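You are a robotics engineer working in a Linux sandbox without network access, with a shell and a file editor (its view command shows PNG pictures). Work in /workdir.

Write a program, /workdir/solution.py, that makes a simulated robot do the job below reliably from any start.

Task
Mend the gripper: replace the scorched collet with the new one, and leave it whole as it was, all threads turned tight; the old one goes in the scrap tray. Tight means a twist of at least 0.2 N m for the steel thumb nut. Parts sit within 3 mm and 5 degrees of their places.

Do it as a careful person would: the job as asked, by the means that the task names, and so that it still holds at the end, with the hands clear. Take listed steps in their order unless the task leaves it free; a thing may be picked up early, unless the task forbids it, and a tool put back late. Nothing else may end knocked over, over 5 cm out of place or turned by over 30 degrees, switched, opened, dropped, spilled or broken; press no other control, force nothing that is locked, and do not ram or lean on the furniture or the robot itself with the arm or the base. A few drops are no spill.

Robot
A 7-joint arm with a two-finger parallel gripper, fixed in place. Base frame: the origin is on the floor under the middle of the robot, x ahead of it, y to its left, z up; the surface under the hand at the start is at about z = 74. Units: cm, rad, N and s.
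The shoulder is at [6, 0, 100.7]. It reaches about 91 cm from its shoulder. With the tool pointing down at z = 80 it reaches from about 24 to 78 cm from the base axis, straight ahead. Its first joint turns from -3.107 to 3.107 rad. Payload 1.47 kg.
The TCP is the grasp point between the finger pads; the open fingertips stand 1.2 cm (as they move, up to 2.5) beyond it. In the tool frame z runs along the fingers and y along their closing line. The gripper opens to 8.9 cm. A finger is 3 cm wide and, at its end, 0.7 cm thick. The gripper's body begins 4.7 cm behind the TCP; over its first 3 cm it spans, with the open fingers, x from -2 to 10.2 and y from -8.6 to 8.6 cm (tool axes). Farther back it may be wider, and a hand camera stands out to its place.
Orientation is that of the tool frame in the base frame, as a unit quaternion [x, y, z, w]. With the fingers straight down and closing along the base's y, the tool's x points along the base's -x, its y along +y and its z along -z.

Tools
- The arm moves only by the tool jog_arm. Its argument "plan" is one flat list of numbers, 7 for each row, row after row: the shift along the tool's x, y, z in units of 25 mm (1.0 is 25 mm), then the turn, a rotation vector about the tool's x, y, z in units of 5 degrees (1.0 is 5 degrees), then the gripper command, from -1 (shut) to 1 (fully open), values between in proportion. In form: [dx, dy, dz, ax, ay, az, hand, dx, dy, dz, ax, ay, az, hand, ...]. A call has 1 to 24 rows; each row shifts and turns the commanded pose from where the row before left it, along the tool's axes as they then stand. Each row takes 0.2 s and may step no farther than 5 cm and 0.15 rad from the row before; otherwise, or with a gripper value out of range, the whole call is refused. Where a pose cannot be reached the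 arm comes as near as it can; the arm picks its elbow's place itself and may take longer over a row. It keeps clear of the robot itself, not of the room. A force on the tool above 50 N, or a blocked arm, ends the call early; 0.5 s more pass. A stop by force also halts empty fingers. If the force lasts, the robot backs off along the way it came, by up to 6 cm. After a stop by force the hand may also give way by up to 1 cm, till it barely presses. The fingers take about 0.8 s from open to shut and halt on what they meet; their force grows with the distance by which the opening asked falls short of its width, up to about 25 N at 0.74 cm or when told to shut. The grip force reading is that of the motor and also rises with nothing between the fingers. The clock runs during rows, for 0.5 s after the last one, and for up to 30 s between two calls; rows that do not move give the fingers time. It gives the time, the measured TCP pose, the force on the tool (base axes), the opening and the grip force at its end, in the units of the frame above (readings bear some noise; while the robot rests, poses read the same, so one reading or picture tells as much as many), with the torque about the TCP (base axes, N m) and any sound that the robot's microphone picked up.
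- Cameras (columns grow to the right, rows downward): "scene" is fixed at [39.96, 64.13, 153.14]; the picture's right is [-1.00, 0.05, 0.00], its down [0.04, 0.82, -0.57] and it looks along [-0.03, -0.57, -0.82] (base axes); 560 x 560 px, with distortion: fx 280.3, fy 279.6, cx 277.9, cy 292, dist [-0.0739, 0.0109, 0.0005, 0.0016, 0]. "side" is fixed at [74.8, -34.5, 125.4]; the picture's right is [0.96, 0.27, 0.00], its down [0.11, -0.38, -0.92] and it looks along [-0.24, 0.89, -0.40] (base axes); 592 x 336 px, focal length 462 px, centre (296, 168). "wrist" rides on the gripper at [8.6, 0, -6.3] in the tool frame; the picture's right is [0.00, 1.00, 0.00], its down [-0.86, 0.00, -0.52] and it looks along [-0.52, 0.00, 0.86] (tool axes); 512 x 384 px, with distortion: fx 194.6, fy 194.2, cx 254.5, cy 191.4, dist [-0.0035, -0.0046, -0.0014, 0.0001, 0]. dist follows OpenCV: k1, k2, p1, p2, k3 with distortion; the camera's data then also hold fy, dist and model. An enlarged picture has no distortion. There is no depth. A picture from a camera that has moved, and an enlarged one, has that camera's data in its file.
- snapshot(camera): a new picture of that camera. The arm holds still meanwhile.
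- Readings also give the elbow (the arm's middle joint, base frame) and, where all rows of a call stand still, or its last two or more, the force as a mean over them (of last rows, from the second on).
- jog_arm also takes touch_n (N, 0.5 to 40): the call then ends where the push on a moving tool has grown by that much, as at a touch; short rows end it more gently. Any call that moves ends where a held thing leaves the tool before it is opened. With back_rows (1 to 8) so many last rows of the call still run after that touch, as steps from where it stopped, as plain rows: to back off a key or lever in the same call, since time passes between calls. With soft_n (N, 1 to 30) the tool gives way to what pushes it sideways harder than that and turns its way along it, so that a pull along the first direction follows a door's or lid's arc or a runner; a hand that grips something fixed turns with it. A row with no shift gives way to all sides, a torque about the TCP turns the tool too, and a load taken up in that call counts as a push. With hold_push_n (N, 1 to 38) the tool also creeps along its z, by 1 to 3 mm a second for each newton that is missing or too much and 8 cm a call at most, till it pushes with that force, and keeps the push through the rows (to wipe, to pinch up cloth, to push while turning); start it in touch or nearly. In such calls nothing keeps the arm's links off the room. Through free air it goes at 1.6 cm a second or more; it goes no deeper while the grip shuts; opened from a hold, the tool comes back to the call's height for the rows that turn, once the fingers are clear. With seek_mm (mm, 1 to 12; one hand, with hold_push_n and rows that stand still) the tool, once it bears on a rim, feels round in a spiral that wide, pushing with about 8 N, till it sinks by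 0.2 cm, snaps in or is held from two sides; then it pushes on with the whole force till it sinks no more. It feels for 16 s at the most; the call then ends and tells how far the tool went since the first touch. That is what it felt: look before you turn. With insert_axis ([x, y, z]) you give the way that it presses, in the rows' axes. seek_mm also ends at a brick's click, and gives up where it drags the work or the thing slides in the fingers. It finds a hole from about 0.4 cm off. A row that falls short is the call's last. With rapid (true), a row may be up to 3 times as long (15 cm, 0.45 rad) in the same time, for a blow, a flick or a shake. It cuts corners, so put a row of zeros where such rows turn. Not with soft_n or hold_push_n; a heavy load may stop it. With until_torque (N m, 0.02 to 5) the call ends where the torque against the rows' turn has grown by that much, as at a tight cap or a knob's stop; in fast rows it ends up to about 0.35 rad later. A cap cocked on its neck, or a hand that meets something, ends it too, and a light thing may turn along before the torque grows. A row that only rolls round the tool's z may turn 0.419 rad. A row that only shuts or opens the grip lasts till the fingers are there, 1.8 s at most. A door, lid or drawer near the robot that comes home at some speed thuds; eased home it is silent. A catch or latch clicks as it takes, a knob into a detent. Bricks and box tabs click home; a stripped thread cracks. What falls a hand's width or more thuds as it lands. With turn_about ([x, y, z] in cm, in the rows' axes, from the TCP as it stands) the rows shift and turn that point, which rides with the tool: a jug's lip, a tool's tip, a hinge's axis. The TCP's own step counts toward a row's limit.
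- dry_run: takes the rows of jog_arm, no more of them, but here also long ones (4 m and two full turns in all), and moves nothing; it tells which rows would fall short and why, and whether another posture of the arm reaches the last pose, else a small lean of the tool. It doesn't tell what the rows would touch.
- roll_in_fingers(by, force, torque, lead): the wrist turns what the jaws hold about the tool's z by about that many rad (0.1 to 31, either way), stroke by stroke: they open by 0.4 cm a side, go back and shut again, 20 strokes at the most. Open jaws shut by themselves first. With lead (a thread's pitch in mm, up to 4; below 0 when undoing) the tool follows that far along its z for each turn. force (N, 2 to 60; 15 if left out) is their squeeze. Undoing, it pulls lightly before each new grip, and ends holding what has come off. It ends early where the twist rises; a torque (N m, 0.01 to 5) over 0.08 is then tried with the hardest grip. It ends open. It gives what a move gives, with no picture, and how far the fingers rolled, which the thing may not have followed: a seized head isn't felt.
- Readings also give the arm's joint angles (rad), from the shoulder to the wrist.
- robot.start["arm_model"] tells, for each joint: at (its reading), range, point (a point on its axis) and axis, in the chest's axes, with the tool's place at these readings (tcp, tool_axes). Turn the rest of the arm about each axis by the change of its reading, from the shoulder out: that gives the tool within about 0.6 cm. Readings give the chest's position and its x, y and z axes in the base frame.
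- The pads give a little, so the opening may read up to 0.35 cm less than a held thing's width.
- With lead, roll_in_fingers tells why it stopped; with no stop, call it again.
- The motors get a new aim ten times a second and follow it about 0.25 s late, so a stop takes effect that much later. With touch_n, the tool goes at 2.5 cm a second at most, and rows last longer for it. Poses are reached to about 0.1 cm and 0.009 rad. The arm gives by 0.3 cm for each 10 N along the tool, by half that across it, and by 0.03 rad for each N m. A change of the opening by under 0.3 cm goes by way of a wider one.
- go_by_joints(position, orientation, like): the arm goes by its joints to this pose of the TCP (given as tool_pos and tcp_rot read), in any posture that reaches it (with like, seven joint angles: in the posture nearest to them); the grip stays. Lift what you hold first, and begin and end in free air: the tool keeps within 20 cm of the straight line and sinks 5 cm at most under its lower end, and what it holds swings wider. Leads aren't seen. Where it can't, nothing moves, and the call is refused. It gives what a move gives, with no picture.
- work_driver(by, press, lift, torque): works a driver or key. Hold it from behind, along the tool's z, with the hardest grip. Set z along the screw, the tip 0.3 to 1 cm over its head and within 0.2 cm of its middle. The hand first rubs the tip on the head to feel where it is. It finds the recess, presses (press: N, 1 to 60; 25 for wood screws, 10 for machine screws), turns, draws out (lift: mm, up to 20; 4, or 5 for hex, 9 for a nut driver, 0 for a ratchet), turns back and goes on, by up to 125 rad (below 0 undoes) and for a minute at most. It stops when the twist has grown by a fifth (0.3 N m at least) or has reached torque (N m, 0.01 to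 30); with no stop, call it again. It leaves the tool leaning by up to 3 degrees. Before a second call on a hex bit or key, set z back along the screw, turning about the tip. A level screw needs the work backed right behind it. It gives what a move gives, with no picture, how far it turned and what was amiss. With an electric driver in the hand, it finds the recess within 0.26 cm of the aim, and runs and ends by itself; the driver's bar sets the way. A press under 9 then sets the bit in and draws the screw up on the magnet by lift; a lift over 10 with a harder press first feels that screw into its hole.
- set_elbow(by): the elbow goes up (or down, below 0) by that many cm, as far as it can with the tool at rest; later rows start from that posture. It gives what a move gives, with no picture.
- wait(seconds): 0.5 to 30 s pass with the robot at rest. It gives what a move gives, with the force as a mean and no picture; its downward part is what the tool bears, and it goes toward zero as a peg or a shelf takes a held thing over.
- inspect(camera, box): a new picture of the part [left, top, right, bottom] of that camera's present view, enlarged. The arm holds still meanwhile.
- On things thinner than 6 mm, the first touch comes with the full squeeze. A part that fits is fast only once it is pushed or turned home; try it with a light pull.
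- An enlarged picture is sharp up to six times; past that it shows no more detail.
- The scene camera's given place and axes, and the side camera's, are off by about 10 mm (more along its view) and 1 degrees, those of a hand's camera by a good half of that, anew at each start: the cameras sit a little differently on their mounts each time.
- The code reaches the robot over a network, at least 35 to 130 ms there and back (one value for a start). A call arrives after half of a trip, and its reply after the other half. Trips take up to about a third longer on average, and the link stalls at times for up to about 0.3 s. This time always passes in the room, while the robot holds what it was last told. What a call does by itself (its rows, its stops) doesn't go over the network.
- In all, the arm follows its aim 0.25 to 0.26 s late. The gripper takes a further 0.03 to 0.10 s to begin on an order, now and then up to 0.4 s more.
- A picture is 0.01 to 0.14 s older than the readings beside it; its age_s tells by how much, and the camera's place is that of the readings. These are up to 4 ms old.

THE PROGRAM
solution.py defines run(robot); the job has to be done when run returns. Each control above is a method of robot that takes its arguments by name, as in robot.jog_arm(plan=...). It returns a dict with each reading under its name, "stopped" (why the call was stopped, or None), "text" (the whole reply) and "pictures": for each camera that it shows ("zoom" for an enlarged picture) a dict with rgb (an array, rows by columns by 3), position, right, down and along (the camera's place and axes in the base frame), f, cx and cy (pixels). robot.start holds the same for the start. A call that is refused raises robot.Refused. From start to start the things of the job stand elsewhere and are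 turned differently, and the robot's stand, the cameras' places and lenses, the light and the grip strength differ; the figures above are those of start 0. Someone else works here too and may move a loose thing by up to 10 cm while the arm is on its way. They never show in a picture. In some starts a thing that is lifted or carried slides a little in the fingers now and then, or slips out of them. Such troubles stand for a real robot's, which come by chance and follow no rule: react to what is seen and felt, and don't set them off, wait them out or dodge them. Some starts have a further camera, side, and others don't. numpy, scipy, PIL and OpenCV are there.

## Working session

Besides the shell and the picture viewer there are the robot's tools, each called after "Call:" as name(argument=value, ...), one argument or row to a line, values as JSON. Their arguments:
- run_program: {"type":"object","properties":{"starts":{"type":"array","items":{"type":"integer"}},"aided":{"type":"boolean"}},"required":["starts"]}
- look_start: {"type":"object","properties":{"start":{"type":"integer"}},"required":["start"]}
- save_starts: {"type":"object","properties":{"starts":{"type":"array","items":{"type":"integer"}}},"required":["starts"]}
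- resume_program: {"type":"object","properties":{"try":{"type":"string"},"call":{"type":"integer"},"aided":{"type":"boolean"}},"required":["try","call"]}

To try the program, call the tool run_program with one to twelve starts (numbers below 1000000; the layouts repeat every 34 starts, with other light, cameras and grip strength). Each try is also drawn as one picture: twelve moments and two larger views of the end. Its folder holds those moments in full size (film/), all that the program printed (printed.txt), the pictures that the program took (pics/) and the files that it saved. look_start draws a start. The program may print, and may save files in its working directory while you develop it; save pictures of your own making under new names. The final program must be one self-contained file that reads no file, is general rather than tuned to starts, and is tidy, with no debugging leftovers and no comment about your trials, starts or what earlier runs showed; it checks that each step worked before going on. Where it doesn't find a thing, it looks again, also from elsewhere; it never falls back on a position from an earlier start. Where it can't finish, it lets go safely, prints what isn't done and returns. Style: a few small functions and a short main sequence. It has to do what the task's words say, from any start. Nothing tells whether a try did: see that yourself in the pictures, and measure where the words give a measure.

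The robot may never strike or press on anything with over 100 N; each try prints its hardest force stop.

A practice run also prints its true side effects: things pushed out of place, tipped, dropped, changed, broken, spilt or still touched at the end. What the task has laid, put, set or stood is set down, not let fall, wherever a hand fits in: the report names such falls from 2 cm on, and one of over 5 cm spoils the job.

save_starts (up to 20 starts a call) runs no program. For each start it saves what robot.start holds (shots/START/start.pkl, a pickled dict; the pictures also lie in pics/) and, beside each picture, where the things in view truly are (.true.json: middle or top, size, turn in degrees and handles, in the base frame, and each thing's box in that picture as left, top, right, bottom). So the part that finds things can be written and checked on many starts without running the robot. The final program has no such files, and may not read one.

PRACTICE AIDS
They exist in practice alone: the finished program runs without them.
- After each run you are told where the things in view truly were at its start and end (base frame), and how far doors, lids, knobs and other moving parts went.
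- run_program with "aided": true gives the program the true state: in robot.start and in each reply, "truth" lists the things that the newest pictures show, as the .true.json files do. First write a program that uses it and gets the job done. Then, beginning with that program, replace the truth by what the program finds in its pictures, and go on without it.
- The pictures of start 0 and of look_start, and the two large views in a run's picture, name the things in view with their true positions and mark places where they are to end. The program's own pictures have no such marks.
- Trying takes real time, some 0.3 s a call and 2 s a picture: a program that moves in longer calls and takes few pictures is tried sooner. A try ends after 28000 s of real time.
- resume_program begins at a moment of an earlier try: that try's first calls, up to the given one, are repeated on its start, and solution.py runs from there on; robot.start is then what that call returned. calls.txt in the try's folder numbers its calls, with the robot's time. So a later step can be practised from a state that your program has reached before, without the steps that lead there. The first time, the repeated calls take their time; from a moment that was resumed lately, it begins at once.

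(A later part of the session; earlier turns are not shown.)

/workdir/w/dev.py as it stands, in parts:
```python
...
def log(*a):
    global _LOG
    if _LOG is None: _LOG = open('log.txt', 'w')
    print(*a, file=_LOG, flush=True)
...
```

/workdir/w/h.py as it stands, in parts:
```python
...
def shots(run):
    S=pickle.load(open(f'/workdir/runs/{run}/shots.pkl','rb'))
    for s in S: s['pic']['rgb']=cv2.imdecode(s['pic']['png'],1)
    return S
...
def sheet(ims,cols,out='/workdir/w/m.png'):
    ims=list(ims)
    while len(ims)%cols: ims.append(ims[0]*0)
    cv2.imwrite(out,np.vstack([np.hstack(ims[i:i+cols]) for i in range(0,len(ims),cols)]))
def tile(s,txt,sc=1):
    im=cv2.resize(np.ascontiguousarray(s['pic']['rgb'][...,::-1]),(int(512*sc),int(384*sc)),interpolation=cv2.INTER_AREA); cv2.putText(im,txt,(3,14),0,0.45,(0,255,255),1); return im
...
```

```bash
cd /workdir; cat > w/sum.sh <<'EOF'
#!/bin/sh
for r in /workdir/runs/$1*; do echo "== $(basename $r) $(cat $r/printed.txt | cut -c1-100)"; grep 'RAISED' $r/log.txt | grep -v '^CARRY\|^ SEAT\|^ SET_DOWN' | sed 's/^ *//; s/Missed//' | cut -c1-70 | uniq -c | sed 's/^ *//' | tr '\n' ';'; echo " seats $(grep -c '^ SEAT [0-9]' $r/log.txt) gauges $(grep -c '^  measure' $r/log.txt) maxq3 $(grep -o 'q3 [-0-9.]*' $r/log.txt | tr -d - | sort -k2 -n | tail -1) reach $(grep -c 'out of reach' $r/log.txt)"; awk '/^TIGHTEN_NUTS/{p=1} p' $r/log.txt | grep '   stroke' | awk '{printf "%s ", $(NF-3)}'; echo; done
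EOF
chmod +x w/sum.sh; w/sum.sh 021; tail -32 runs/021_start12/log.txt | cut -c1-260
```

```text
== 021_start10 
2 FEEL RAISED ('the fingers are empty');1 TAKE RAISED ('the fingers are empty');2 HAUL RAISED ('the fingers are empty'); seats 9 gauges 7 maxq3 q3 0.998 reach 22
2.40 2.40 2.39 2.40 0.04 1.60 1.08 0.04 1.60 0.07 1.59 0.07 1.59 0.16 1.59 
== 021_start11 
1 HAUL RAISED ('the fingers are empty');1 TAKE RAISED ('the spacer is no longer there');1 FEEL RAISED ('the fingers are empty');1 TAKE RAISED ('the fingers are empty'); seats 7 gauges 7 maxq3 q3 3.004 reach 18
2.40 2.40 2.39 2.39 0.33 1.59 1.00 0.38 1.59 0.16 1.59 2.39 0.43 1.60 0.94 0.10 1.60 0.43 1.60 0.12 1.60 2.40 0.14 1.59 2.39 0.16 1.60 0.99 0.18 1.60 0.43 1.59 0.20 1.59 0.44 1.59 
== 021_start12 Stopped: stopped in row 2: the force on the tool passed its limit at 54 N (the readings are from aft
1 CALIBRATE RAISED ("the stack doesn't look as it should");1 SETTLE RAISED Trouble('stopped in row 2: the force on the tool passed ;1 TAKE RAISED Trouble('stopped in row 2: the force on the tool passed it;1 TAKE_APART RAISED Trouble('stopped in row 2: the force on the tool pas; seats 0 gauges 0 maxq3 q3 2.382 reach 1

== 021_start13 
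1 HAUL RAISED ('the fingers are empty');1 FEEL RAISED ('the fingers are empty');1 TAKE RAISED ('the fingers are empty'); seats 7 gauges 7 maxq3 q3 2.957 reach 17
2.40 2.40 2.39 2.39 0.32 1.58 0.34 1.59 0.34 1.58 0.24 1.59 
== 021_start14 
 seats 7 gauges 7 maxq3 q3 1.091 reach 15
2.40 2.40 2.36 2.40 0.26 1.59 1.04 0.28 1.58 0.03 1.59 0.29 1.58 0.02 1.60 
== 021_start15 Stopped: the new collet can't be found. Not done: change collet, put together, tighten nuts, check.
1 FIND RAISED Trouble("the new collet can't be found");1 CHANGE_COLLET RAISED Trouble("the new collet can't be found"); seats 0 gauges 0 maxq3 q3 2.337 reach 42

== 021_start16 Stopped: 2 collets look scorched. Not done: survey, take apart, change collet, put together, tighten
1 SURVEY RAISED Trouble('2 collets look scorched'); seats 0 gauges 0 maxq3 q3 1.155 reach 0

== 021_start17 
1 TAKE RAISED ('the new collet is no longer there'); seats 7 gauges 7 maxq3 q3 2.145 reach 16
2.40 2.40 2.39 2.40 0.34 1.59 0.66 0.38 1.59 0.15 1.58 0.38 1.59 0.22 1.59 
== 021_start18 
 seats 7 gauges 7 maxq3 q3 1.194 reach 15
2.40 2.40 2.39 2.39 0.31 1.59 0.33 1.60 0.32 1.58 0.06 1.59 
== 021_start19 
 seats 7 gauges 7 maxq3 q3 3.046 reach 14
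2.40 2.40 2.40 2.40 0.34 1.59 0.79 0.02 1.59 0.35 1.59 0.03 1.60 0.03 1.59 
== 021_start3 
1 TAKE RAISED ('the spacer is no longer there'); seats 7 gauges 7 maxq3 q3 2.525 reach 15
2.40 2.40 2.40 2.40 0.36 1.59 0.76 2.39 0.28 1.59 0.01 1.60 0.40 1.60 2.40 0.03 1.59 2.39 0.09 1.60 0.01 1.60 0.07 1.59 2.39 0.07 1.59 2.40 0.10 1.60 0.01 1.60 0.13 1.59 0.03 1.60 
== 021_start8 
1 TAKE RAISED ('the thumb nut is no longer there'); seats 7 gauges 7 maxq3 q3 2.553 reach 16
2.41 2.40 2.40 2.39 0.38 1.59 0.51 1.59 0.52 1.60 0.20 1.58 
   shot 29 [184, 112, 331, 222]
   candidates new collet [ 43.03 -14.81  74.22][-88.1  -0.    0. ] 2.0 0.1 -> ['0.93 [ 43.21 -14.21  74.22]', '0.05 [ 41.91 -14.35  74.22]', '0.01 [ 44.97 -12.95  74.22]'] (0.0s)
     fit   <lambda>   -> [0.004, -0.007, -0.004, 0.0, 0.0, 0.0] 0.87 (0.0s)
  recognise new collet [ 43.03 -14.81  74.22][-88.1  -0.    0. ] -> [ 43.2  -14.21  74.22][-88.1  -0.    0. ] ERR [ 0.   -0.11 -3.78] yaw 162.0 tilt 0 (0.0s)
   candidates scrap tray [ 60.55 -15.12  73.22][-88.1  -0.    0. ] 36 -> ['0.76 [51.42 12.19 73.22]', '0.26 [48.08 16.28 73.22]', '0.25 [51.19  7.18 73.22]'] (21.1s)
  sightings scrap tray [ 60.55 -15.12  70.22][-88.1  -0.    0. ] 36 -> ['[51.42 12.19 73.22][-50.2  -0.   -0. ]'] (21.1s)
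 FIND 212.3 scrap tray
     . 236.4 [43.79  9.72 91.19][ 15.7 -30.9   0.3] aim [-0.1   0.39 -0.19] F [0.1, -0.1, -1.0] Tz 0.0 w 8.88 0.0 q3 -0.792 q7 0.674 ez 127.36 
   shot 30 [129, 69, 385, 261]
   candidates scrap tray [51.42 12.19 73.22][-50.2  -0.   -0. ] 2.0 0.1 -> ['0.93 [52.54 12.08 73.22]', '-1.00 [48.6  12.45 73.22]', '-1.00 [48.6  12.45 73.22]'] (0.1s)
     fit   <lambda>   -> [-0.021, -0.142, -0.014, -0.004, 0.0, 0.0] 0.79 (0.0s)
  recognise scrap tray [51.42 12.19 73.22][-50.2  -0.   -0. ] -> [52.42 12.01 73.21][-49.6  -0.   -0. ] ERR [ 0.02  0.01 -3.79] yaw -52.0 tilt 0 (0.2s)
TAKE_APART 236.4
CARRY 236.4 thumb nut park
     . 238.1 [43.79  9.69 91.18][ 15.6 -30.9   0.2] aim [0. 0. 0.] F [0.7, 0.3, -0.3] Tz -0.01 w 8.88 0.1 q3 -0.497 q7 0.422 ez 128.72 {'out of reach, approached as far as the arm can': 'row 1'}
 TAKE 238.1 thumb nut
  roomiest  thumb nut -> [ 60.85 -23.91  82.75][-161.1    0.    -0. ] polar [-0.41 59.84 82.75 -2.4   0.   -0.  ] reach 12.2 (0.0s)
     . 239.7 [43.78  9.75 91.19][ 15.7 -30.9   0.3] aim [ 0.01 -0.06 -0.01] F [0.5, 0.5, -0.5] Tz 0.01 w 4.12 0.2 q3 -0.496 q7 0.424 ez 128.72 
     . 245.2 [ 60.21 -18.84  90.16][-141.5   -3.3    0.1] aim [ 0.07 -0.21 -0.03] F [-0.2, 0.4, -0.3] Tz -0.01 w 4.12 0.1 q3 -0.469 q7 2.03 ez 124.85 
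     . 246.6 [ 60.61 -23.78  89.93][-161.1    0.2    0. ] aim [ 0.24 -0.13  0.07] F [0.1, 0.8, 0.5] Tz -0.04 w 4.12 0.0 q3 -0.517 q7 2.224 ez 123.54 
     . 247.8 [ 60.52 -23.83  86.14][-161.     0.6   -0.4] aim [ 0.33 -0.08 -1.34] F [-5.5, 2.2, 19.5] Tz 0.07 w 4.27 4.4 q3 -0.496 q7 2.192 ez 122.74 
     . 249.4 [ 60.64 -23.97  86.07][-160.6    0.4   -1. ] aim [ 0.21  0.06 -1.27] F [-14.8, 5.5, 31.5] Tz 0.3 w 4.47 9.1 q3 -0.49 q7 2.18 ez 122.26 
     . 250.4 [ 60.72 -24.04  86.07][-160.8    0.2   -0.7] aim [ 0.13  0.13 -1.27] F [-19.2, 6.7, 40.4] Tz 0.42 w 4.54 11.9 q3 -0.494 q7 2.189 ez 122.43 
     . 251.4 [ 60.76 -24.04  85.9 ][-160.7    0.    -1.6] aim [0. 0. 0.] F [-1.5, 0.0, 2.4] Tz 0.05 w 5.61 2.5 q3 -0.487 q7 2.178 ez 122.12 {'stopped': 'stopped in row 2: the force on the tool passed its limit at 54 N (the readings are from after the stop); th
   SETTLE RAISED Trouble('stopped in row 2: the force on the tool passed its limit at 54 N (the readings are from after the stop); the commanded pose is now the measured one')
 TAKE RAISED Trouble('stopped in row 2: the force on the tool passed its limit at 54 N (the readings are from after the stop); the commanded pose is now the measured one')
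CARRY RAISED Trouble('stopped in row 2: the force on the tool passed its limit at 54 N (the readings are from after the stop); the commanded pose is now the measured one')
TAKE_APART RAISED Trouble('stopped in row 2: the force on the tool passed its limit at 54 N (the readings are from after the stop); the commanded pose is now the measured one')
WITHDRAW 251.4
     . 252.8 [ 60.89 -24.05  85.98][-160.7    0.2   -0.5] aim [-0.13  0.01 -0.08] F [0.9, -0.1, -1.0] Tz 0.01 w 7.05 0.0 q3 -0.492 q7 2.187 ez 122.38 {'stops so far': '1, the hardest at 54 N'}
     . 254.1 [ 60.66 -24.06  93.84][-160.7    0.2   -0.5] aim [0.1  0.02 0.16] F [-0.7, 0.1, 0.5] Tz -0.01 w 7.05 0.1 q3 -0.525 q7 2.22 ez 124.08 {'stops so far': '1, the hardest at 54 N'}
     . 258.9 [ 47.16 -17.95 103.99][-24.   -0.7  -0.3] aim [ 0.03 -0.18  0.01] F [0.2, 0.5, -0.6] Tz -0.01 w 7.05 0.1 q3 -0.363 q7 0.049 ez 130.27 {'stops so far': '1, the hardest at 54 N'}
```

```bash
cd /workdir && grep -v '^     \.' runs/021_start15/log.txt | grep -v '^     fit' | awk '/CARRY.*new collet seat/{p=1} p' | head -24 | cut -c1-220;  grep -v '^     \.' runs/021_start15/log.txt | grep 'new collet' | head -12 | cut -c1-220; grep -v '^     \.' runs/021_start16/log.txt | tail -14 | cut -c1-200; cat > w/t21.py <<'EOF'
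exec(open('/workdir/w/h.py').read())
S=shots('021_start16'); ims=[tile(S[-1],'16 last')]
S=shots('021_start15')
for i,s in enumerate(S):
    if s['tag'].startswith('look<find'): print(i,s['place'][:3,3]); 
ims+=[tile(S[i],f'15 {i}') for i,s in enumerate(S) if s['tag'].startswith('look<find')][:5]
sheet(ims,3)
EOF
python3 w/t21.py
```

```text
CARRY 572.8 new collet seat
 FIND 575.4 new collet
   shot 19 [273, 258, 377, 337]
   candidates new collet [44.11 33.22 78.04][-45.1  -0.   -0. ] 2.0 0.1 -> ['0.03 [43.83 35.34 78.04]', '0.02 [46.45 33.71 78.04]', '0.00 [42.98 34.35 78.04]'] (0.0s)
  recognise new collet [44.11 33.22 78.04][-45.1  -0.   -0. ] -> None truth [([44.1, 33.2, 76.0], 82.0, 0)] (0.0s)
   candidates new collet LYING [44.11 33.22 75.49][-45.1  -0.   -0. ] 2.0 0.1 -> ['0.41 [44.4  34.63 75.49]', '0.26 [43.41 32.23 75.49]', '0.25 [45.39 32.09 75.49]'] (0.7s)
  recognise new collet LYING [44.11 33.22 75.49][-45.1  -0.   -0. ] -> None truth [([44.1, 33.2, 76.0], 82.0, 0)] (0.7s)
   shot 20 [182, 168, 469, 384]
   candidates new collet [44.11 33.22 78.39][-45.1  -0.   -0. ] 14 -> ['0.64 [54.66 38.8  78.39]', '0.62 [61.93 31.36 78.39]', '0.45 [45.6  39.37 78.39]'] (0.1s)
   candidates new collet [44.11 33.22 78.04][-45.1  -0.   -0. ] 14 -> ['0.60 [54.51 38.23 78.04]', '0.46 [45.39 38.88 78.04]', '0.44 [61.51 30.8  78.04]'] (0.1s)
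   candidates new collet [44.11 33.22 79.04][-45.1  -0.   -0. ] 14 -> ['0.70 [54.44 39.72 79.04]', '0.68 [61.58 32.57 79.04]', '0.44 [45.61 40.08 79.04]'] (0.1s)
   candidates new collet [44.11 33.22 78.84][-45.1  -0.   -0. ] 14 -> ['0.67 [54.51 39.36 78.84]', '0.66 [61.65 32.21 78.84]', '0.44 [45.53 39.72 78.84]'] (0.1s)
   candidates new collet [44.11 33.22 83.84][-45.1  -0.   -0. ] 14 -> ['0.19 [46.6  46.72 83.84]', '0.10 [45.04 44.32 83.84]', '0.07 [47.45 45.59 83.84]'] (0.1s)
   candidates new collet LYING [44.11 33.22 75.84][-45.1  -0.   -0. ] 14 -> ['0.50 [55.64 35.12 75.84]', '0.48 [60.8  35.61 75.84]', '0.48 [54.94 37.66 75.84]'] (4.2s)
   candidates new collet LYING [44.11 33.22 75.49][-45.1  -0.   -0. ] 14 -> ['0.51 [55.71 34.62 75.49]', '0.49 [54.94 38.09 75.49]', '0.49 [61.02 35.11 75.49]'] (5.9s)
   candidates new collet LYING [44.11 33.22 76.49][-45.1  -0.   -0. ] 14 -> ['0.50 [55.43 35.9  76.49]', '0.48 [60.03 36.1  76.49]', '0.46 [62.07 31.36 76.49]'] (5.7s)
   candidates new collet LYING [44.11 33.22 76.29][-45.1  -0.   -0. ] 14 -> ['0.49 [55.5  35.54 76.29]', '0.48 [60.1  35.89 76.29]', '0.46 [54.87 38.16 76.29]'] (4.7s)
   candidates new collet LYING [44.11 33.22 81.29][-45.1  -0.   -0. ] 14 -> ['0.43 [53.81 43.32 81.29]', '0.39 [60.8  36.17 81.29]', '0.39 [59.82 37.16 81.29]'] (5.2s)
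  sightings new collet [44.11 33.22 78.04][-45.1  -0.   -0. ] 14  -> ['[54.44 39.72 79.04][-45.1  -0.   -0. ]', '[61.58 32.57 79.04][-45.1  -0.   -0. ]', '[55.71 34.62 75.49][-160.6    0.     0. ]', '[60.03 36.1  76.49][
   shot 21 [322, 205, 454, 303]
   candidates new collet [54.44 39.72 79.04][-45.1  -0.   -0. ] 2.0 0.1 -> ['0.51 [54.44 39.86 79.04]', '0.23 [54.45 42.54 79.04]', '0.18 [55.22 38.8  79.04]'] (0.0s)
  recognise new collet [54.44 39.72 79.04][-45.1  -0.   -0. ] -> None truth [([44.1, 33.2, 76.0], 82.0, 0)] (0.0s)
   candidates new collet LYING [54.44 39.72 76.49][-45.1  -0.   -0. ] 2.0 0.1 -> ['0.41 [54.31 42.4  76.49]', '0.40 [55.15 38.58 76.49]', '0.35 [56.78 39.5  76.49]'] (0.8s)
  recognise new collet LYING [54.44 39.72 76.49][-45.1  -0.   -0. ] -> None truth [([44.1, 33.2, 76.0], 82.0, 0)] (0.9s)
   tint new collet [53.11 46.6  83.84][-45.1  -0.   -0. ] -> 1.00 (0.0s)
   tint new collet [55.65 44.05 83.84][-45.1  -0.   -0. ] -> 0.00 (0.0s)
   tint new collet [58.19 41.51 83.84][-45.1  -0.   -0. ] -> 1.00 (0.0s)
   tint new collet [60.74 38.96 83.84][-45.1  -0.   -0. ] -> 1.00 (0.0s)
  reserve new collet -> [14.85 46.71 78.04][-45.1  -0.   -0. ] local [-32.5 -27. ] (0.0s)
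   candidates new collet [56.92 42.78 78.04][-45.1  -0.   -0. ] 36 -> ['0.95 [58.9  41.93 78.04]', '0.93 [61.94 38.89 78.04]', '0.93 [52.83 48.02 78.04]'] (1.6s)
   candidates new collet LYING [56.92 42.78 75.49][-45.1  -0.   -0. ] 36 -> ['0.56 [62.58 38.67 75.49]', '0.52 [59.25 41.86 75.49]', '0.51 [52.97 48.58 75.49]'] (28.5s)
  sightings new collet [56.92 42.78 74.04][-45.1  -0.   -0. ] 36 -> ['[44.19 33.18 78.04][-45.1  -0.   -0. ]'] (30.2s)
 FIND 92.5 new collet
   candidates new collet [44.19 33.18 78.04][-45.1  -0.   -0. ] 2.0 0.1 -> ['0.95 [44.04 33.18 78.04]', '0.11 [43.19 32.19 78.04]', '0.01 [44.96 35.23 78.04]'] (0.0s)
  recognise new collet [44.19 33.18 78.04][-45.1  -0.   -0. ] -> [44.11 33.22 78.04][-45.1  -0.   -0. ] ERR [0.01 0.02 0.04] yaw 82.0 tilt 0 (0.0s)
CARRY 572.8 new collet seat
   shot 10 [152, 149, 377, 318]
   shot 11 [155, 155, 379, 323]
     fit   <lambda>   None -> [-0.267, 0.112, -0.324, 0.002, 0.012, 0.001, 0.018, -0.008, 0.137, 0.003] 0.54 (0.3s)
 calibrate [ 61.04 -16.7   83.8 ][-88.3  -0.    0. ] -> [ 60.5  -16.39  83.83][-89.7  -0.    0. ] truth [([60.5, -20.0, 83.4], -90.0, 0)] (4.3s)
   shot 12 [0, 0, 512, 384]
   shot 13 [0, 0, 512, 384]
   shot 14 [0, 0, 512, 384]
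   shot 15 [157, 77, 366, 234]
   tint new collet [ 60.47 -10.99  83.83][-89.7  -0.    0. ] -> 0.00 (0.0s)
   tint new collet [ 60.49 -14.59  83.83][-89.7  -0.    0. ] -> 1.00 (0.0s)
   tint new collet [ 60.51 -18.19  83.83][-89.7  -0.    0. ] -> 0.00 (0.0s)
   tint new collet [ 60.52 -21.79  83.83][-89.7  -0.    0. ] -> 1.00 (0.0s)
SURVEY RAISED Trouble('2 collets look scorched')
WITHDRAW 94.4
16 [44.19 33.18 78.04]
17 [43.93 60.9  77.04]
19 [44.11 33.22 78.04]
21 [54.44 39.72 79.04]
22 [61.58 32.57 79.04]
23 [55.71 34.62 78.04]
24 [60.03 36.1  79.04]
25 [45.39 38.88 78.04]
28 [63.48 26.72 78.04]
29 [62.21 30.26 78.04]
30 [54.58 37.76 78.04]
34 [67.51 23.11 78.04]
35 [54.65 35.57 78.04]
37 [65.96 26.08 78.04]
38 [64.69 28.35 78.04]
39 [62.56 27.78 78.04]
41 [61.37 30.83 78.04]
44 [64.97 26.65 78.04]
```

View /workdir/w/m.png

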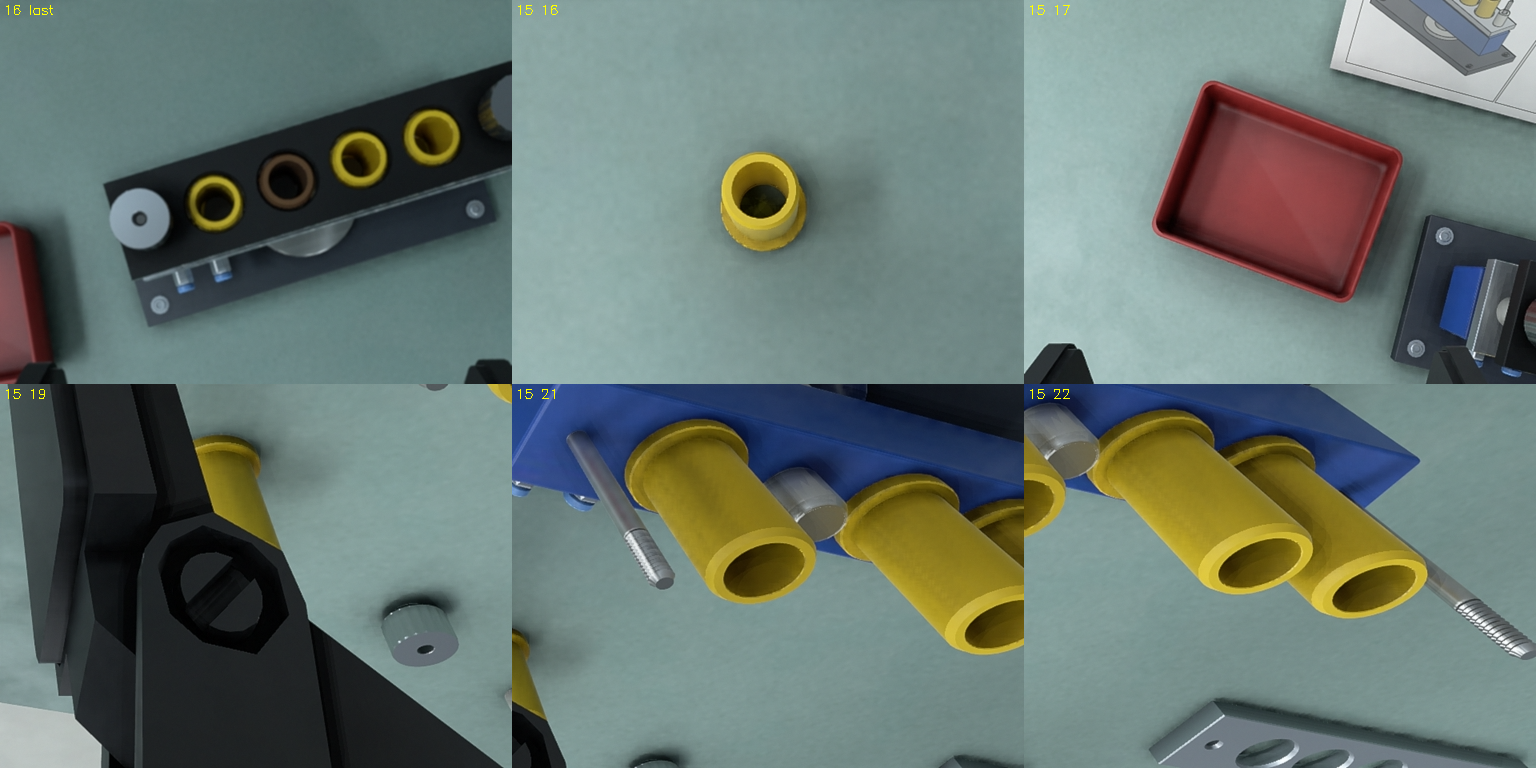

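```bash
cd /workdir; cat src/a_geo.py src/b_see.py
```

```text
"""Replaces the scorched collet of a cell gripper. Lengths are in cm, angles in rad.

Poses are 4x4 matrices in the base frame. A part's frame lies in the middle of its top face, z up, x along it.
"""
from contextlib import suppress
from dataclasses import dataclass, replace
from itertools import product

import cv2
import numpy as np
from numpy.linalg import inv, norm
from scipy.spatial.transform import Rotation


class Trouble(Exception):
    """A step can't be done."""


class Missed(Trouble):
    """A part isn't in the fingers as it should be, and has to be taken anew."""


# ---------------------------------------------------------------- geometry

def pose(x=0., y=0., z=0., yaw=0., pitch=0., roll=0.):
    result = np.eye(4)
    result[:3, :3] = Rotation.from_euler('ZYX', [yaw, pitch, roll]).as_matrix()
    result[:3, 3] = x, y, z
    return result


def apply(frame, points):
    return points @ frame[:3, :3].T + frame[:3, 3]


def raised(frame, by):
    return pose(z=by) @ frame


def at_height(frame, z):
    return raised(frame, z - frame[2, 3])


def turned_to(frame, yaw):
    """A level frame at the same point."""
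    return pose(*frame[:3, 3], yaw)


def heading(frame):
    return np.arctan2(frame[1, 0], frame[0, 0])


def apart(a, b):
    """The distance between two poses, seen from above."""
    return norm(a[:2, 3] - b[:2, 3])


def wrap(angle):
    return (angle + np.pi) % (2 * np.pi) - np.pi


def beside(points, top, size):
    """How far points are beside a box, seen from above."""
    return (abs(apply(inv(top), points)[..., :2]) - np.array(size[:2]) / 2).max(-1)


def gap(points, top, size):
    """How far points are beside or above a box."""
    return np.maximum(beside(points, top, size), points[:, 2] - top[2, 3])


def ring(radius, x=0., z=0., hole=False):
    """A round rim, as rows of (point, outward normal)."""
    angles = np.linspace(0, 2 * np.pi, 36, endpoint=False)
    out = np.c_[np.cos(angles), np.sin(angles), 0 * angles]
    return np.stack([out * radius + [x, 0, z], -out if hole else out], 1)


def oblong(length, width, x=0., step=0.4):
    """A rectangular rim, as rows of (point, outward normal)."""
    rows = []
    for side in (-1, 1):
        rows += [[(x + s, side * width / 2, 0), (0, side, 0)] for s in np.arange((step - length) / 2, length / 2, step)]
        rows += [[(x + side * length / 2, s, 0), (side, 0, 0)] for s in np.arange((step - width) / 2, width / 2, step)]
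    return np.array(rows)


# ---------------------------------------------------------------- the things of the job

@dataclass(eq=False)
class Kind:
    """A sort of part, standing or lying in one way. A part on its side has its frame on its axis, x toward its top."""
    name: str
    size: tuple              # length, width, height of the frame over the ground
    rims: np.ndarray         # edges of the top face
    face: np.ndarray         # points on the top face
    colour: str
    grip: float = 0.15       # height of the fingertips over the ground when it is gripped
    wall: float = 0.         # depth of the side walls that can't be told from the top face
    righted: 'Kind' = None   # if it has fallen over: what a quarter turn makes of it

    @property
    def round(self):
        return self.size[0] == self.size[1]

    @property
    def shape(self):
        return replace(self, colour='any')


@dataclass(eq=False)
class Part:
    kind: Kind
    place: np.ndarray           # where it was last seen or put
    home: np.ndarray = None     # its place in the gripper that is mended
    spot: np.ndarray = None     # where it may wait on the bench


BENCH = 74.
PINS, STUDS = (-5.4, -1.8, 1.8, 5.4), (-8.8, 8.8)                  # along the gripper
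KEEPER_TOP, PIN_TOP, COLLET_TOP, STUD_TOP = 7., 7.3, 9.8, 11.1     # over the bench
LEAD, THREAD = 0.1, 0.6                                            # a nut's travel in one turn, and in all
TRAY_FLOOR = 0.4
TIGHT = 0.25                                                       # N m; 0.2 is asked for
FIXTURE_BOXES = [(pose(z=1), (23, 10.4)), (pose(z=5.8), (20.5, 4.8)), (pose(z=COLLET_TOP), (13.4, 2.6)),
                 *((pose(x, 0, STUD_TOP), (0.6, 0.6)) for x in STUDS)]
TRAY_BOXES = [(pose(z=TRAY_FLOOR - 3), (13, 10)), *((pose(6.3 * side), (0.4, 10)) for side in (-1, 1)),
              *((pose(0, 4.8 * side), (13, 0.4)) for side in (-1, 1))]
PLATE_RIMS = np.vstack([oblong(20.5, 4.8)] + [ring(1.5, x, hole=True) for x in PINS])
COLLET_RIMS = np.vstack([ring(1.19), ring(0.93, hole=True)])
NUT_RIMS = np.vstack([ring(1.32), ring(0.34, hole=True)])

NUT = Kind('thumb nut', (2.7, 2.7, 1.45), NUT_RIMS, ring(0.85), 'light', 0.25)
SPACER = Kind('spacer', (1.6, 1.6, 2.), np.vstack([ring(0.76), ring(0.435, hole=True)]), ring(0.6), 'light', 0.3)
STRIPPER = Kind('stripper plate', (20.5, 4.8, 0.8), PLATE_RIMS, oblong(16, 3.9), 'dark', 0.1, 0.8)
KEEPER = Kind('keeper plate', (20.5, 4.8, 0.8), PLATE_RIMS, oblong(16, 3.9), 'light', 0.1, 0.8)
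NEW_COLLET = Kind('new collet', (2.6, 2.6, 4.), COLLET_RIMS, ring(1.06), 'yellow', 1.3)
OLD_COLLET = Kind('scorched collet', (2.6, 2.6, 4.), COLLET_RIMS, ring(1.06), 'brown', 1.3)
TRAY = Kind('scrap tray', (13., 10., 3.), oblong(13, 10), oblong(10, 7), 'red')
COLLET_ROW = Kind('row of collets', (20.5, 4.8, COLLET_TOP),
                  np.vstack([ring(r, x) for x in PINS for r in (1.19, 0.93)]),
                  np.vstack([ring(1.06, x) for x in PINS]), 'yellow')

NUT_ON_EDGE = Kind(NUT.name, (1.45, 2.7, 1.35), np.vstack([oblong(1, 2.7, 0.225, 0.15), oblong(0.45, 1.5, -0.5, 0.15)]),
                   oblong(0.5, 2, 0.2), 'any', righted=NUT)
FALLEN = [NUT_ON_EDGE,
          Kind(NUT.name, NUT.size, np.vstack([ring(1.32, z=-0.45), ring(0.72)]), ring(0.55), 'light', righted=NUT_ON_EDGE),
          Kind(SPACER.name, (2., 1.6, 0.8), oblong(2, 1.6, step=0.15), oblong(1.4, 1), 'light', righted=SPACER),
          *(Kind(kind.name, (4., 2.6, 1.45), np.vstack([oblong(3.6, 2.6, 0.2, 0.2), oblong(0.4, 3.3, -1.8, 0.2)]),
                 oblong(3, 1.6), kind.colour, righted=kind) for kind in (NEW_COLLET, OLD_COLLET))]


# ---------------------------------------------------------------- seeing

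class View:
    """A picture of the hand camera, with the pose of the tool and that of the camera on the tool."""

    def __init__(self, picture, tool, mount):
        self.image = cv2.GaussianBlur(picture['rgb'].astype(np.float32), (0, 0), 0.8)
        self.focus, self.centre = picture['f'], np.array([picture['cx'], picture['cy']])
        self.tool, self.mount = tool, mount
        shades = np.log(self.image[::8, ::8].reshape(-1, 3) + 8)
        green = shades[:, 1] - shades[:, 0]
        self.bench = np.median(shades[green >= np.percentile(green, 60)], axis=0)

    @property
    def camera(self):
        return self.tool @ self.mount

    def pixels(self, points):
        """Projects points that are given in the camera's frame."""
        return self.focus * points[..., :2] / np.maximum(points[..., 2:], 0.1) + self.centre

    def sample(self, pixels):
        pixels = pixels.astype(np.float32)
        return cv2.remap(self.image, pixels[..., 0], pixels[..., 1], cv2.INTER_CUBIC, borderMode=cv2.BORDER_REPLICATE)

    def shades(self, pixels):
        """Log colours against the bench's."""
        return np.log(np.maximum(self.sample(pixels), 0) + 8) - self.bench

    def shows(self, pixels):
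        return ((pixels > 2) & (pixels < np.array(self.image.shape[1::-1]) - 3)).all(-1)

    def flat(self, plane, cells, step):
        """The picture laid on a plane (rows go with y), and where it covers it."""
        x, y = np.meshgrid(*[np.arange(-n, n + 1) * step for n in cells])
        pixels = self.pixels(apply(inv(self.camera) @ plane, np.dstack([x, y, 0 * x])))
        return self.shades(pixels), self.shows(pixels)

    def edges(self, frame, rims, reach):
        """The picture's edges within reach (px) of the rims of a thing whose frame the camera sees so."""
        points = apply(frame, rims[:, 0])
        at = self.pixels(points)
        along = self.pixels(points + 0.01 * np.cross(rims[:, 1], [0, 0, 1]) @ frame[:3, :3].T) - at
        across = along[:, ::-1] * [1, -1] / (norm(along, axis=1, keepdims=True) + 1e-12)
        steps = np.arange(-reach - 1, reach + 1.1, 0.5)
        profile = np.log(np.maximum(self.sample(at[:, None] + steps[:, None] * across[:, None]), 0) + 40)
        slope = norm(profile[:, 2:] - profile[:, :-2], axis=2)
        left, mid, right, steps = slope[:, :-2], slope[:, 1:-1], slope[:, 2:], steps[2:-2]
        merit = ((mid > left) & (mid >= right)) * np.sqrt(mid) * np.exp(-0.5 * (steps / reach) ** 2)
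        best = np.arange(len(at)), merit.argmax(1)
        offset = steps[best[1]] + 0.25 * (left - right)[best] / np.minimum((left - 2 * mid + right)[best], -1e-6)
        weight = np.clip(mid[best] / 0.06, 0, 1) * (merit[best] > 0) * self.shows(at)
        return at + np.clip(offset, -reach, reach)[:, None] * across, across, weight


def colours(flat, covered):
    """The colour classes of a flat picture."""
    red, green, blue = np.moveaxis(flat, 2, 0)
    red, blue, light = red - green, blue - green, (red + green + blue) / 3
    vivid = (blue < -0.3) | (red > 0.35)
    return {'bench': covered & (np.hypot(red, blue) < 0.05) & (abs(light) < 0.45),
            'yellow': (blue < -0.3) & (red < -blue) & (green > -0.8),
            'red': (red > 0.35) & (blue > -0.15), 'brown': (red > 0.22) & (blue < 0) & (light < -0.15),
            'any': covered, 'dark': light < -0.3, 'light': ~vivid & (light > -0.4)}


def stencil(points, values, step):
    """A filter kernel that averages the values at these points."""
    cells = np.round(points / step).astype(int)
    half = abs(cells).max(0)
    kernel = np.zeros(2 * half[::-1] + 1, np.float32)
    np.add.at(kernel, (cells[:, 1] + half[1], cells[:, 0] + half[0]), values / len(points))
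    return kernel


def match(view, kind, plane, spread, yaws=(0.,), step=0.1, count=6):
    """The places of a plane, within spread (x, y) of its middle, most like the kind's top face: (score, pose)."""
    inner = np.ceil(np.array(spread) / step).astype(int)
    margin = int(norm(kind.rims[:, 0], axis=1).max() / step) + 3
    flat, covered = view.flat(plane, inner + margin, step)
    if not covered.any():
        return []
    slope = cv2.Sobel(flat, -1, 1, 0) + 1j * cv2.Sobel(flat, -1, 0, 1)
    field = (slope ** 2).sum(2) / ((abs(slope) ** 2).sum(2) + 0.1) * covered
    tint = colours(flat, covered)[kind.colour].astype(np.float32)
    scores = []
    for yaw in yaws:
        rims, face = (apply(pose(yaw=yaw), rows) for rows in (kind.rims, kind.face[:, 0]))
        normal = (rims[:, 1, 0] + 1j * rims[:, 1, 1]) ** 2
        score = sum(cv2.filter2D(part(field), -1, stencil(rims[:, 0, :2], part(normal), step))
                    for part in (np.real, np.imag))
        score *= np.minimum(cv2.filter2D(tint, -1, stencil(face[:, :2], 1.6, step)), 1)
        scores.append(score[margin:-margin, margin:-margin])
    best, turn = np.max(scores, 0), np.argmax(scores, 0)
    found = []
    for _ in range(count):
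        row, column = np.unravel_index(best.argmax(), best.shape)
        shift = (np.array([column, row]) - inner) * step
        found.append((best[row, column], plane @ pose(*shift, yaw=yaws[turn[row, column]])))
        cv2.circle(best, (int(column), int(row)), int(kind.size[1] / 2 / step), -1., -1)
    return found


def fit(views, rims, frames, spread, reaches, first=None):
    """The values x, each about within its spread, with which rims seen at frames(x) lie on the views' edges.

    The edges are first sought at the frames `first`, if given. Also gives the share of the rims that were seen.
    """
    def project(values):
        return np.vstack([view.pixels(apply(frame, rims[:, 0])) for view, frame in zip(views, frames(values * spread))])

    x, unit = np.zeros(len(spread)), np.eye(len(spread))
    for reach in reaches:
        found = [view.edges(frame, rims, reach) for view, frame in zip(views, first or frames(x * spread))]
        (edge, across, weight), first = map(np.concatenate, zip(*found)), None
        at = project(x)
        miss = ((at - edge) * across).sum(1)
        slopes = np.stack([((project(x + 1e-3 * row) - at) * across).sum(1) * 1e3 for row in unit], 1)
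        trust = weight
        for _ in range(8):
            change = -np.linalg.solve(slopes.T @ (slopes * trust[:, None]) + unit, slopes.T @ (trust * miss) + x)
            left = miss + slopes @ change
            trust = weight / (1 + (4 * left / reach) ** 2)
        x += change
    return x * spread, np.mean(weight * (abs(left) < 2))


def refine(view, kind, guess, spread):
    """Fits a part's pose, which may differ from the guess by the spread (x, y, z, yaw, pitch, roll)."""
    seen = inv(view.camera) @ guess
    rims = kind.rims.copy()
    rims[((inv(seen)[:3, 3] - rims[:, 0]) * rims[:, 1]).sum(1) > 0, 0, 2] -= kind.wall
    x, share = fit([view], rims, lambda values: [seen @ pose(*values)], np.array(spread), (5, 3, 2, 2))
    return guess @ pose(*x), share


def tint(view, kind, place):
    """The share of a part's top face that has its colour."""
    pixels = view.pixels(apply(inv(view.camera) @ place, kind.face[None, :, 0]))
    return colours(view.shades(pixels), view.shows(pixels))[kind.colour].mean()


def candidates(view, kind, plane, spread, turn=np.pi / 2):
    """Places of a level plane, within spread of its middle, that look like the kind's top face: (score, pose)."""
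    turn = np.pi if kind.righted else turn
    yaws = [0.] if kind.round else np.arange(-turn, turn, min(0.13, 0.5 / kind.size[0]))
    return match(view, kind, plane, (spread, spread), yaws, 0.1 if kind.size[0] < 5 else 0.2)


def recognise(view, kind, guess, spread=2., sure=0.7):
    """The exact pose of a part that stands near the guess, or None."""
    for _, place in candidates(view, kind, guess, spread, 0.1)[:2]:
        place = refine(view, kind, place, [0.3, 0.3, 0.02, 0 if kind.round else 0.03, 0, 0])[0]
        if any(score > sure for score, _ in match(view, kind, place, (0, 0), count=1)):
            return place
    return None


def measure(view, kind, guess):
    """The pose of a part between the fingers. Its depth in the picture is trusted only if it has slid."""
    planes = [guess @ pose(z=z, pitch=pitch) for z, pitch in product(np.linspace(-.8, .8, 5), np.linspace(-.2, .2, 5))]
    best = max((match(view, kind, plane, (1.2, 0.2), step=0.05 if kind.round else 0.1, count=1)[0]
                for plane in planes), key=lambda found: found[0])[1]
    free, seen = refine(view, kind, best, [0.3, 0.1, 0.3, 0.003, 0.1, 0.003])
    near, seen_near = refine(view, kind, guess, [0.05, 0.05, 0.002, 0.003, 0.001, 0.001])
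    return free if seen > max(0.5, seen_near) and norm((free - guess)[:3, 3]) > 0.25 else near
```

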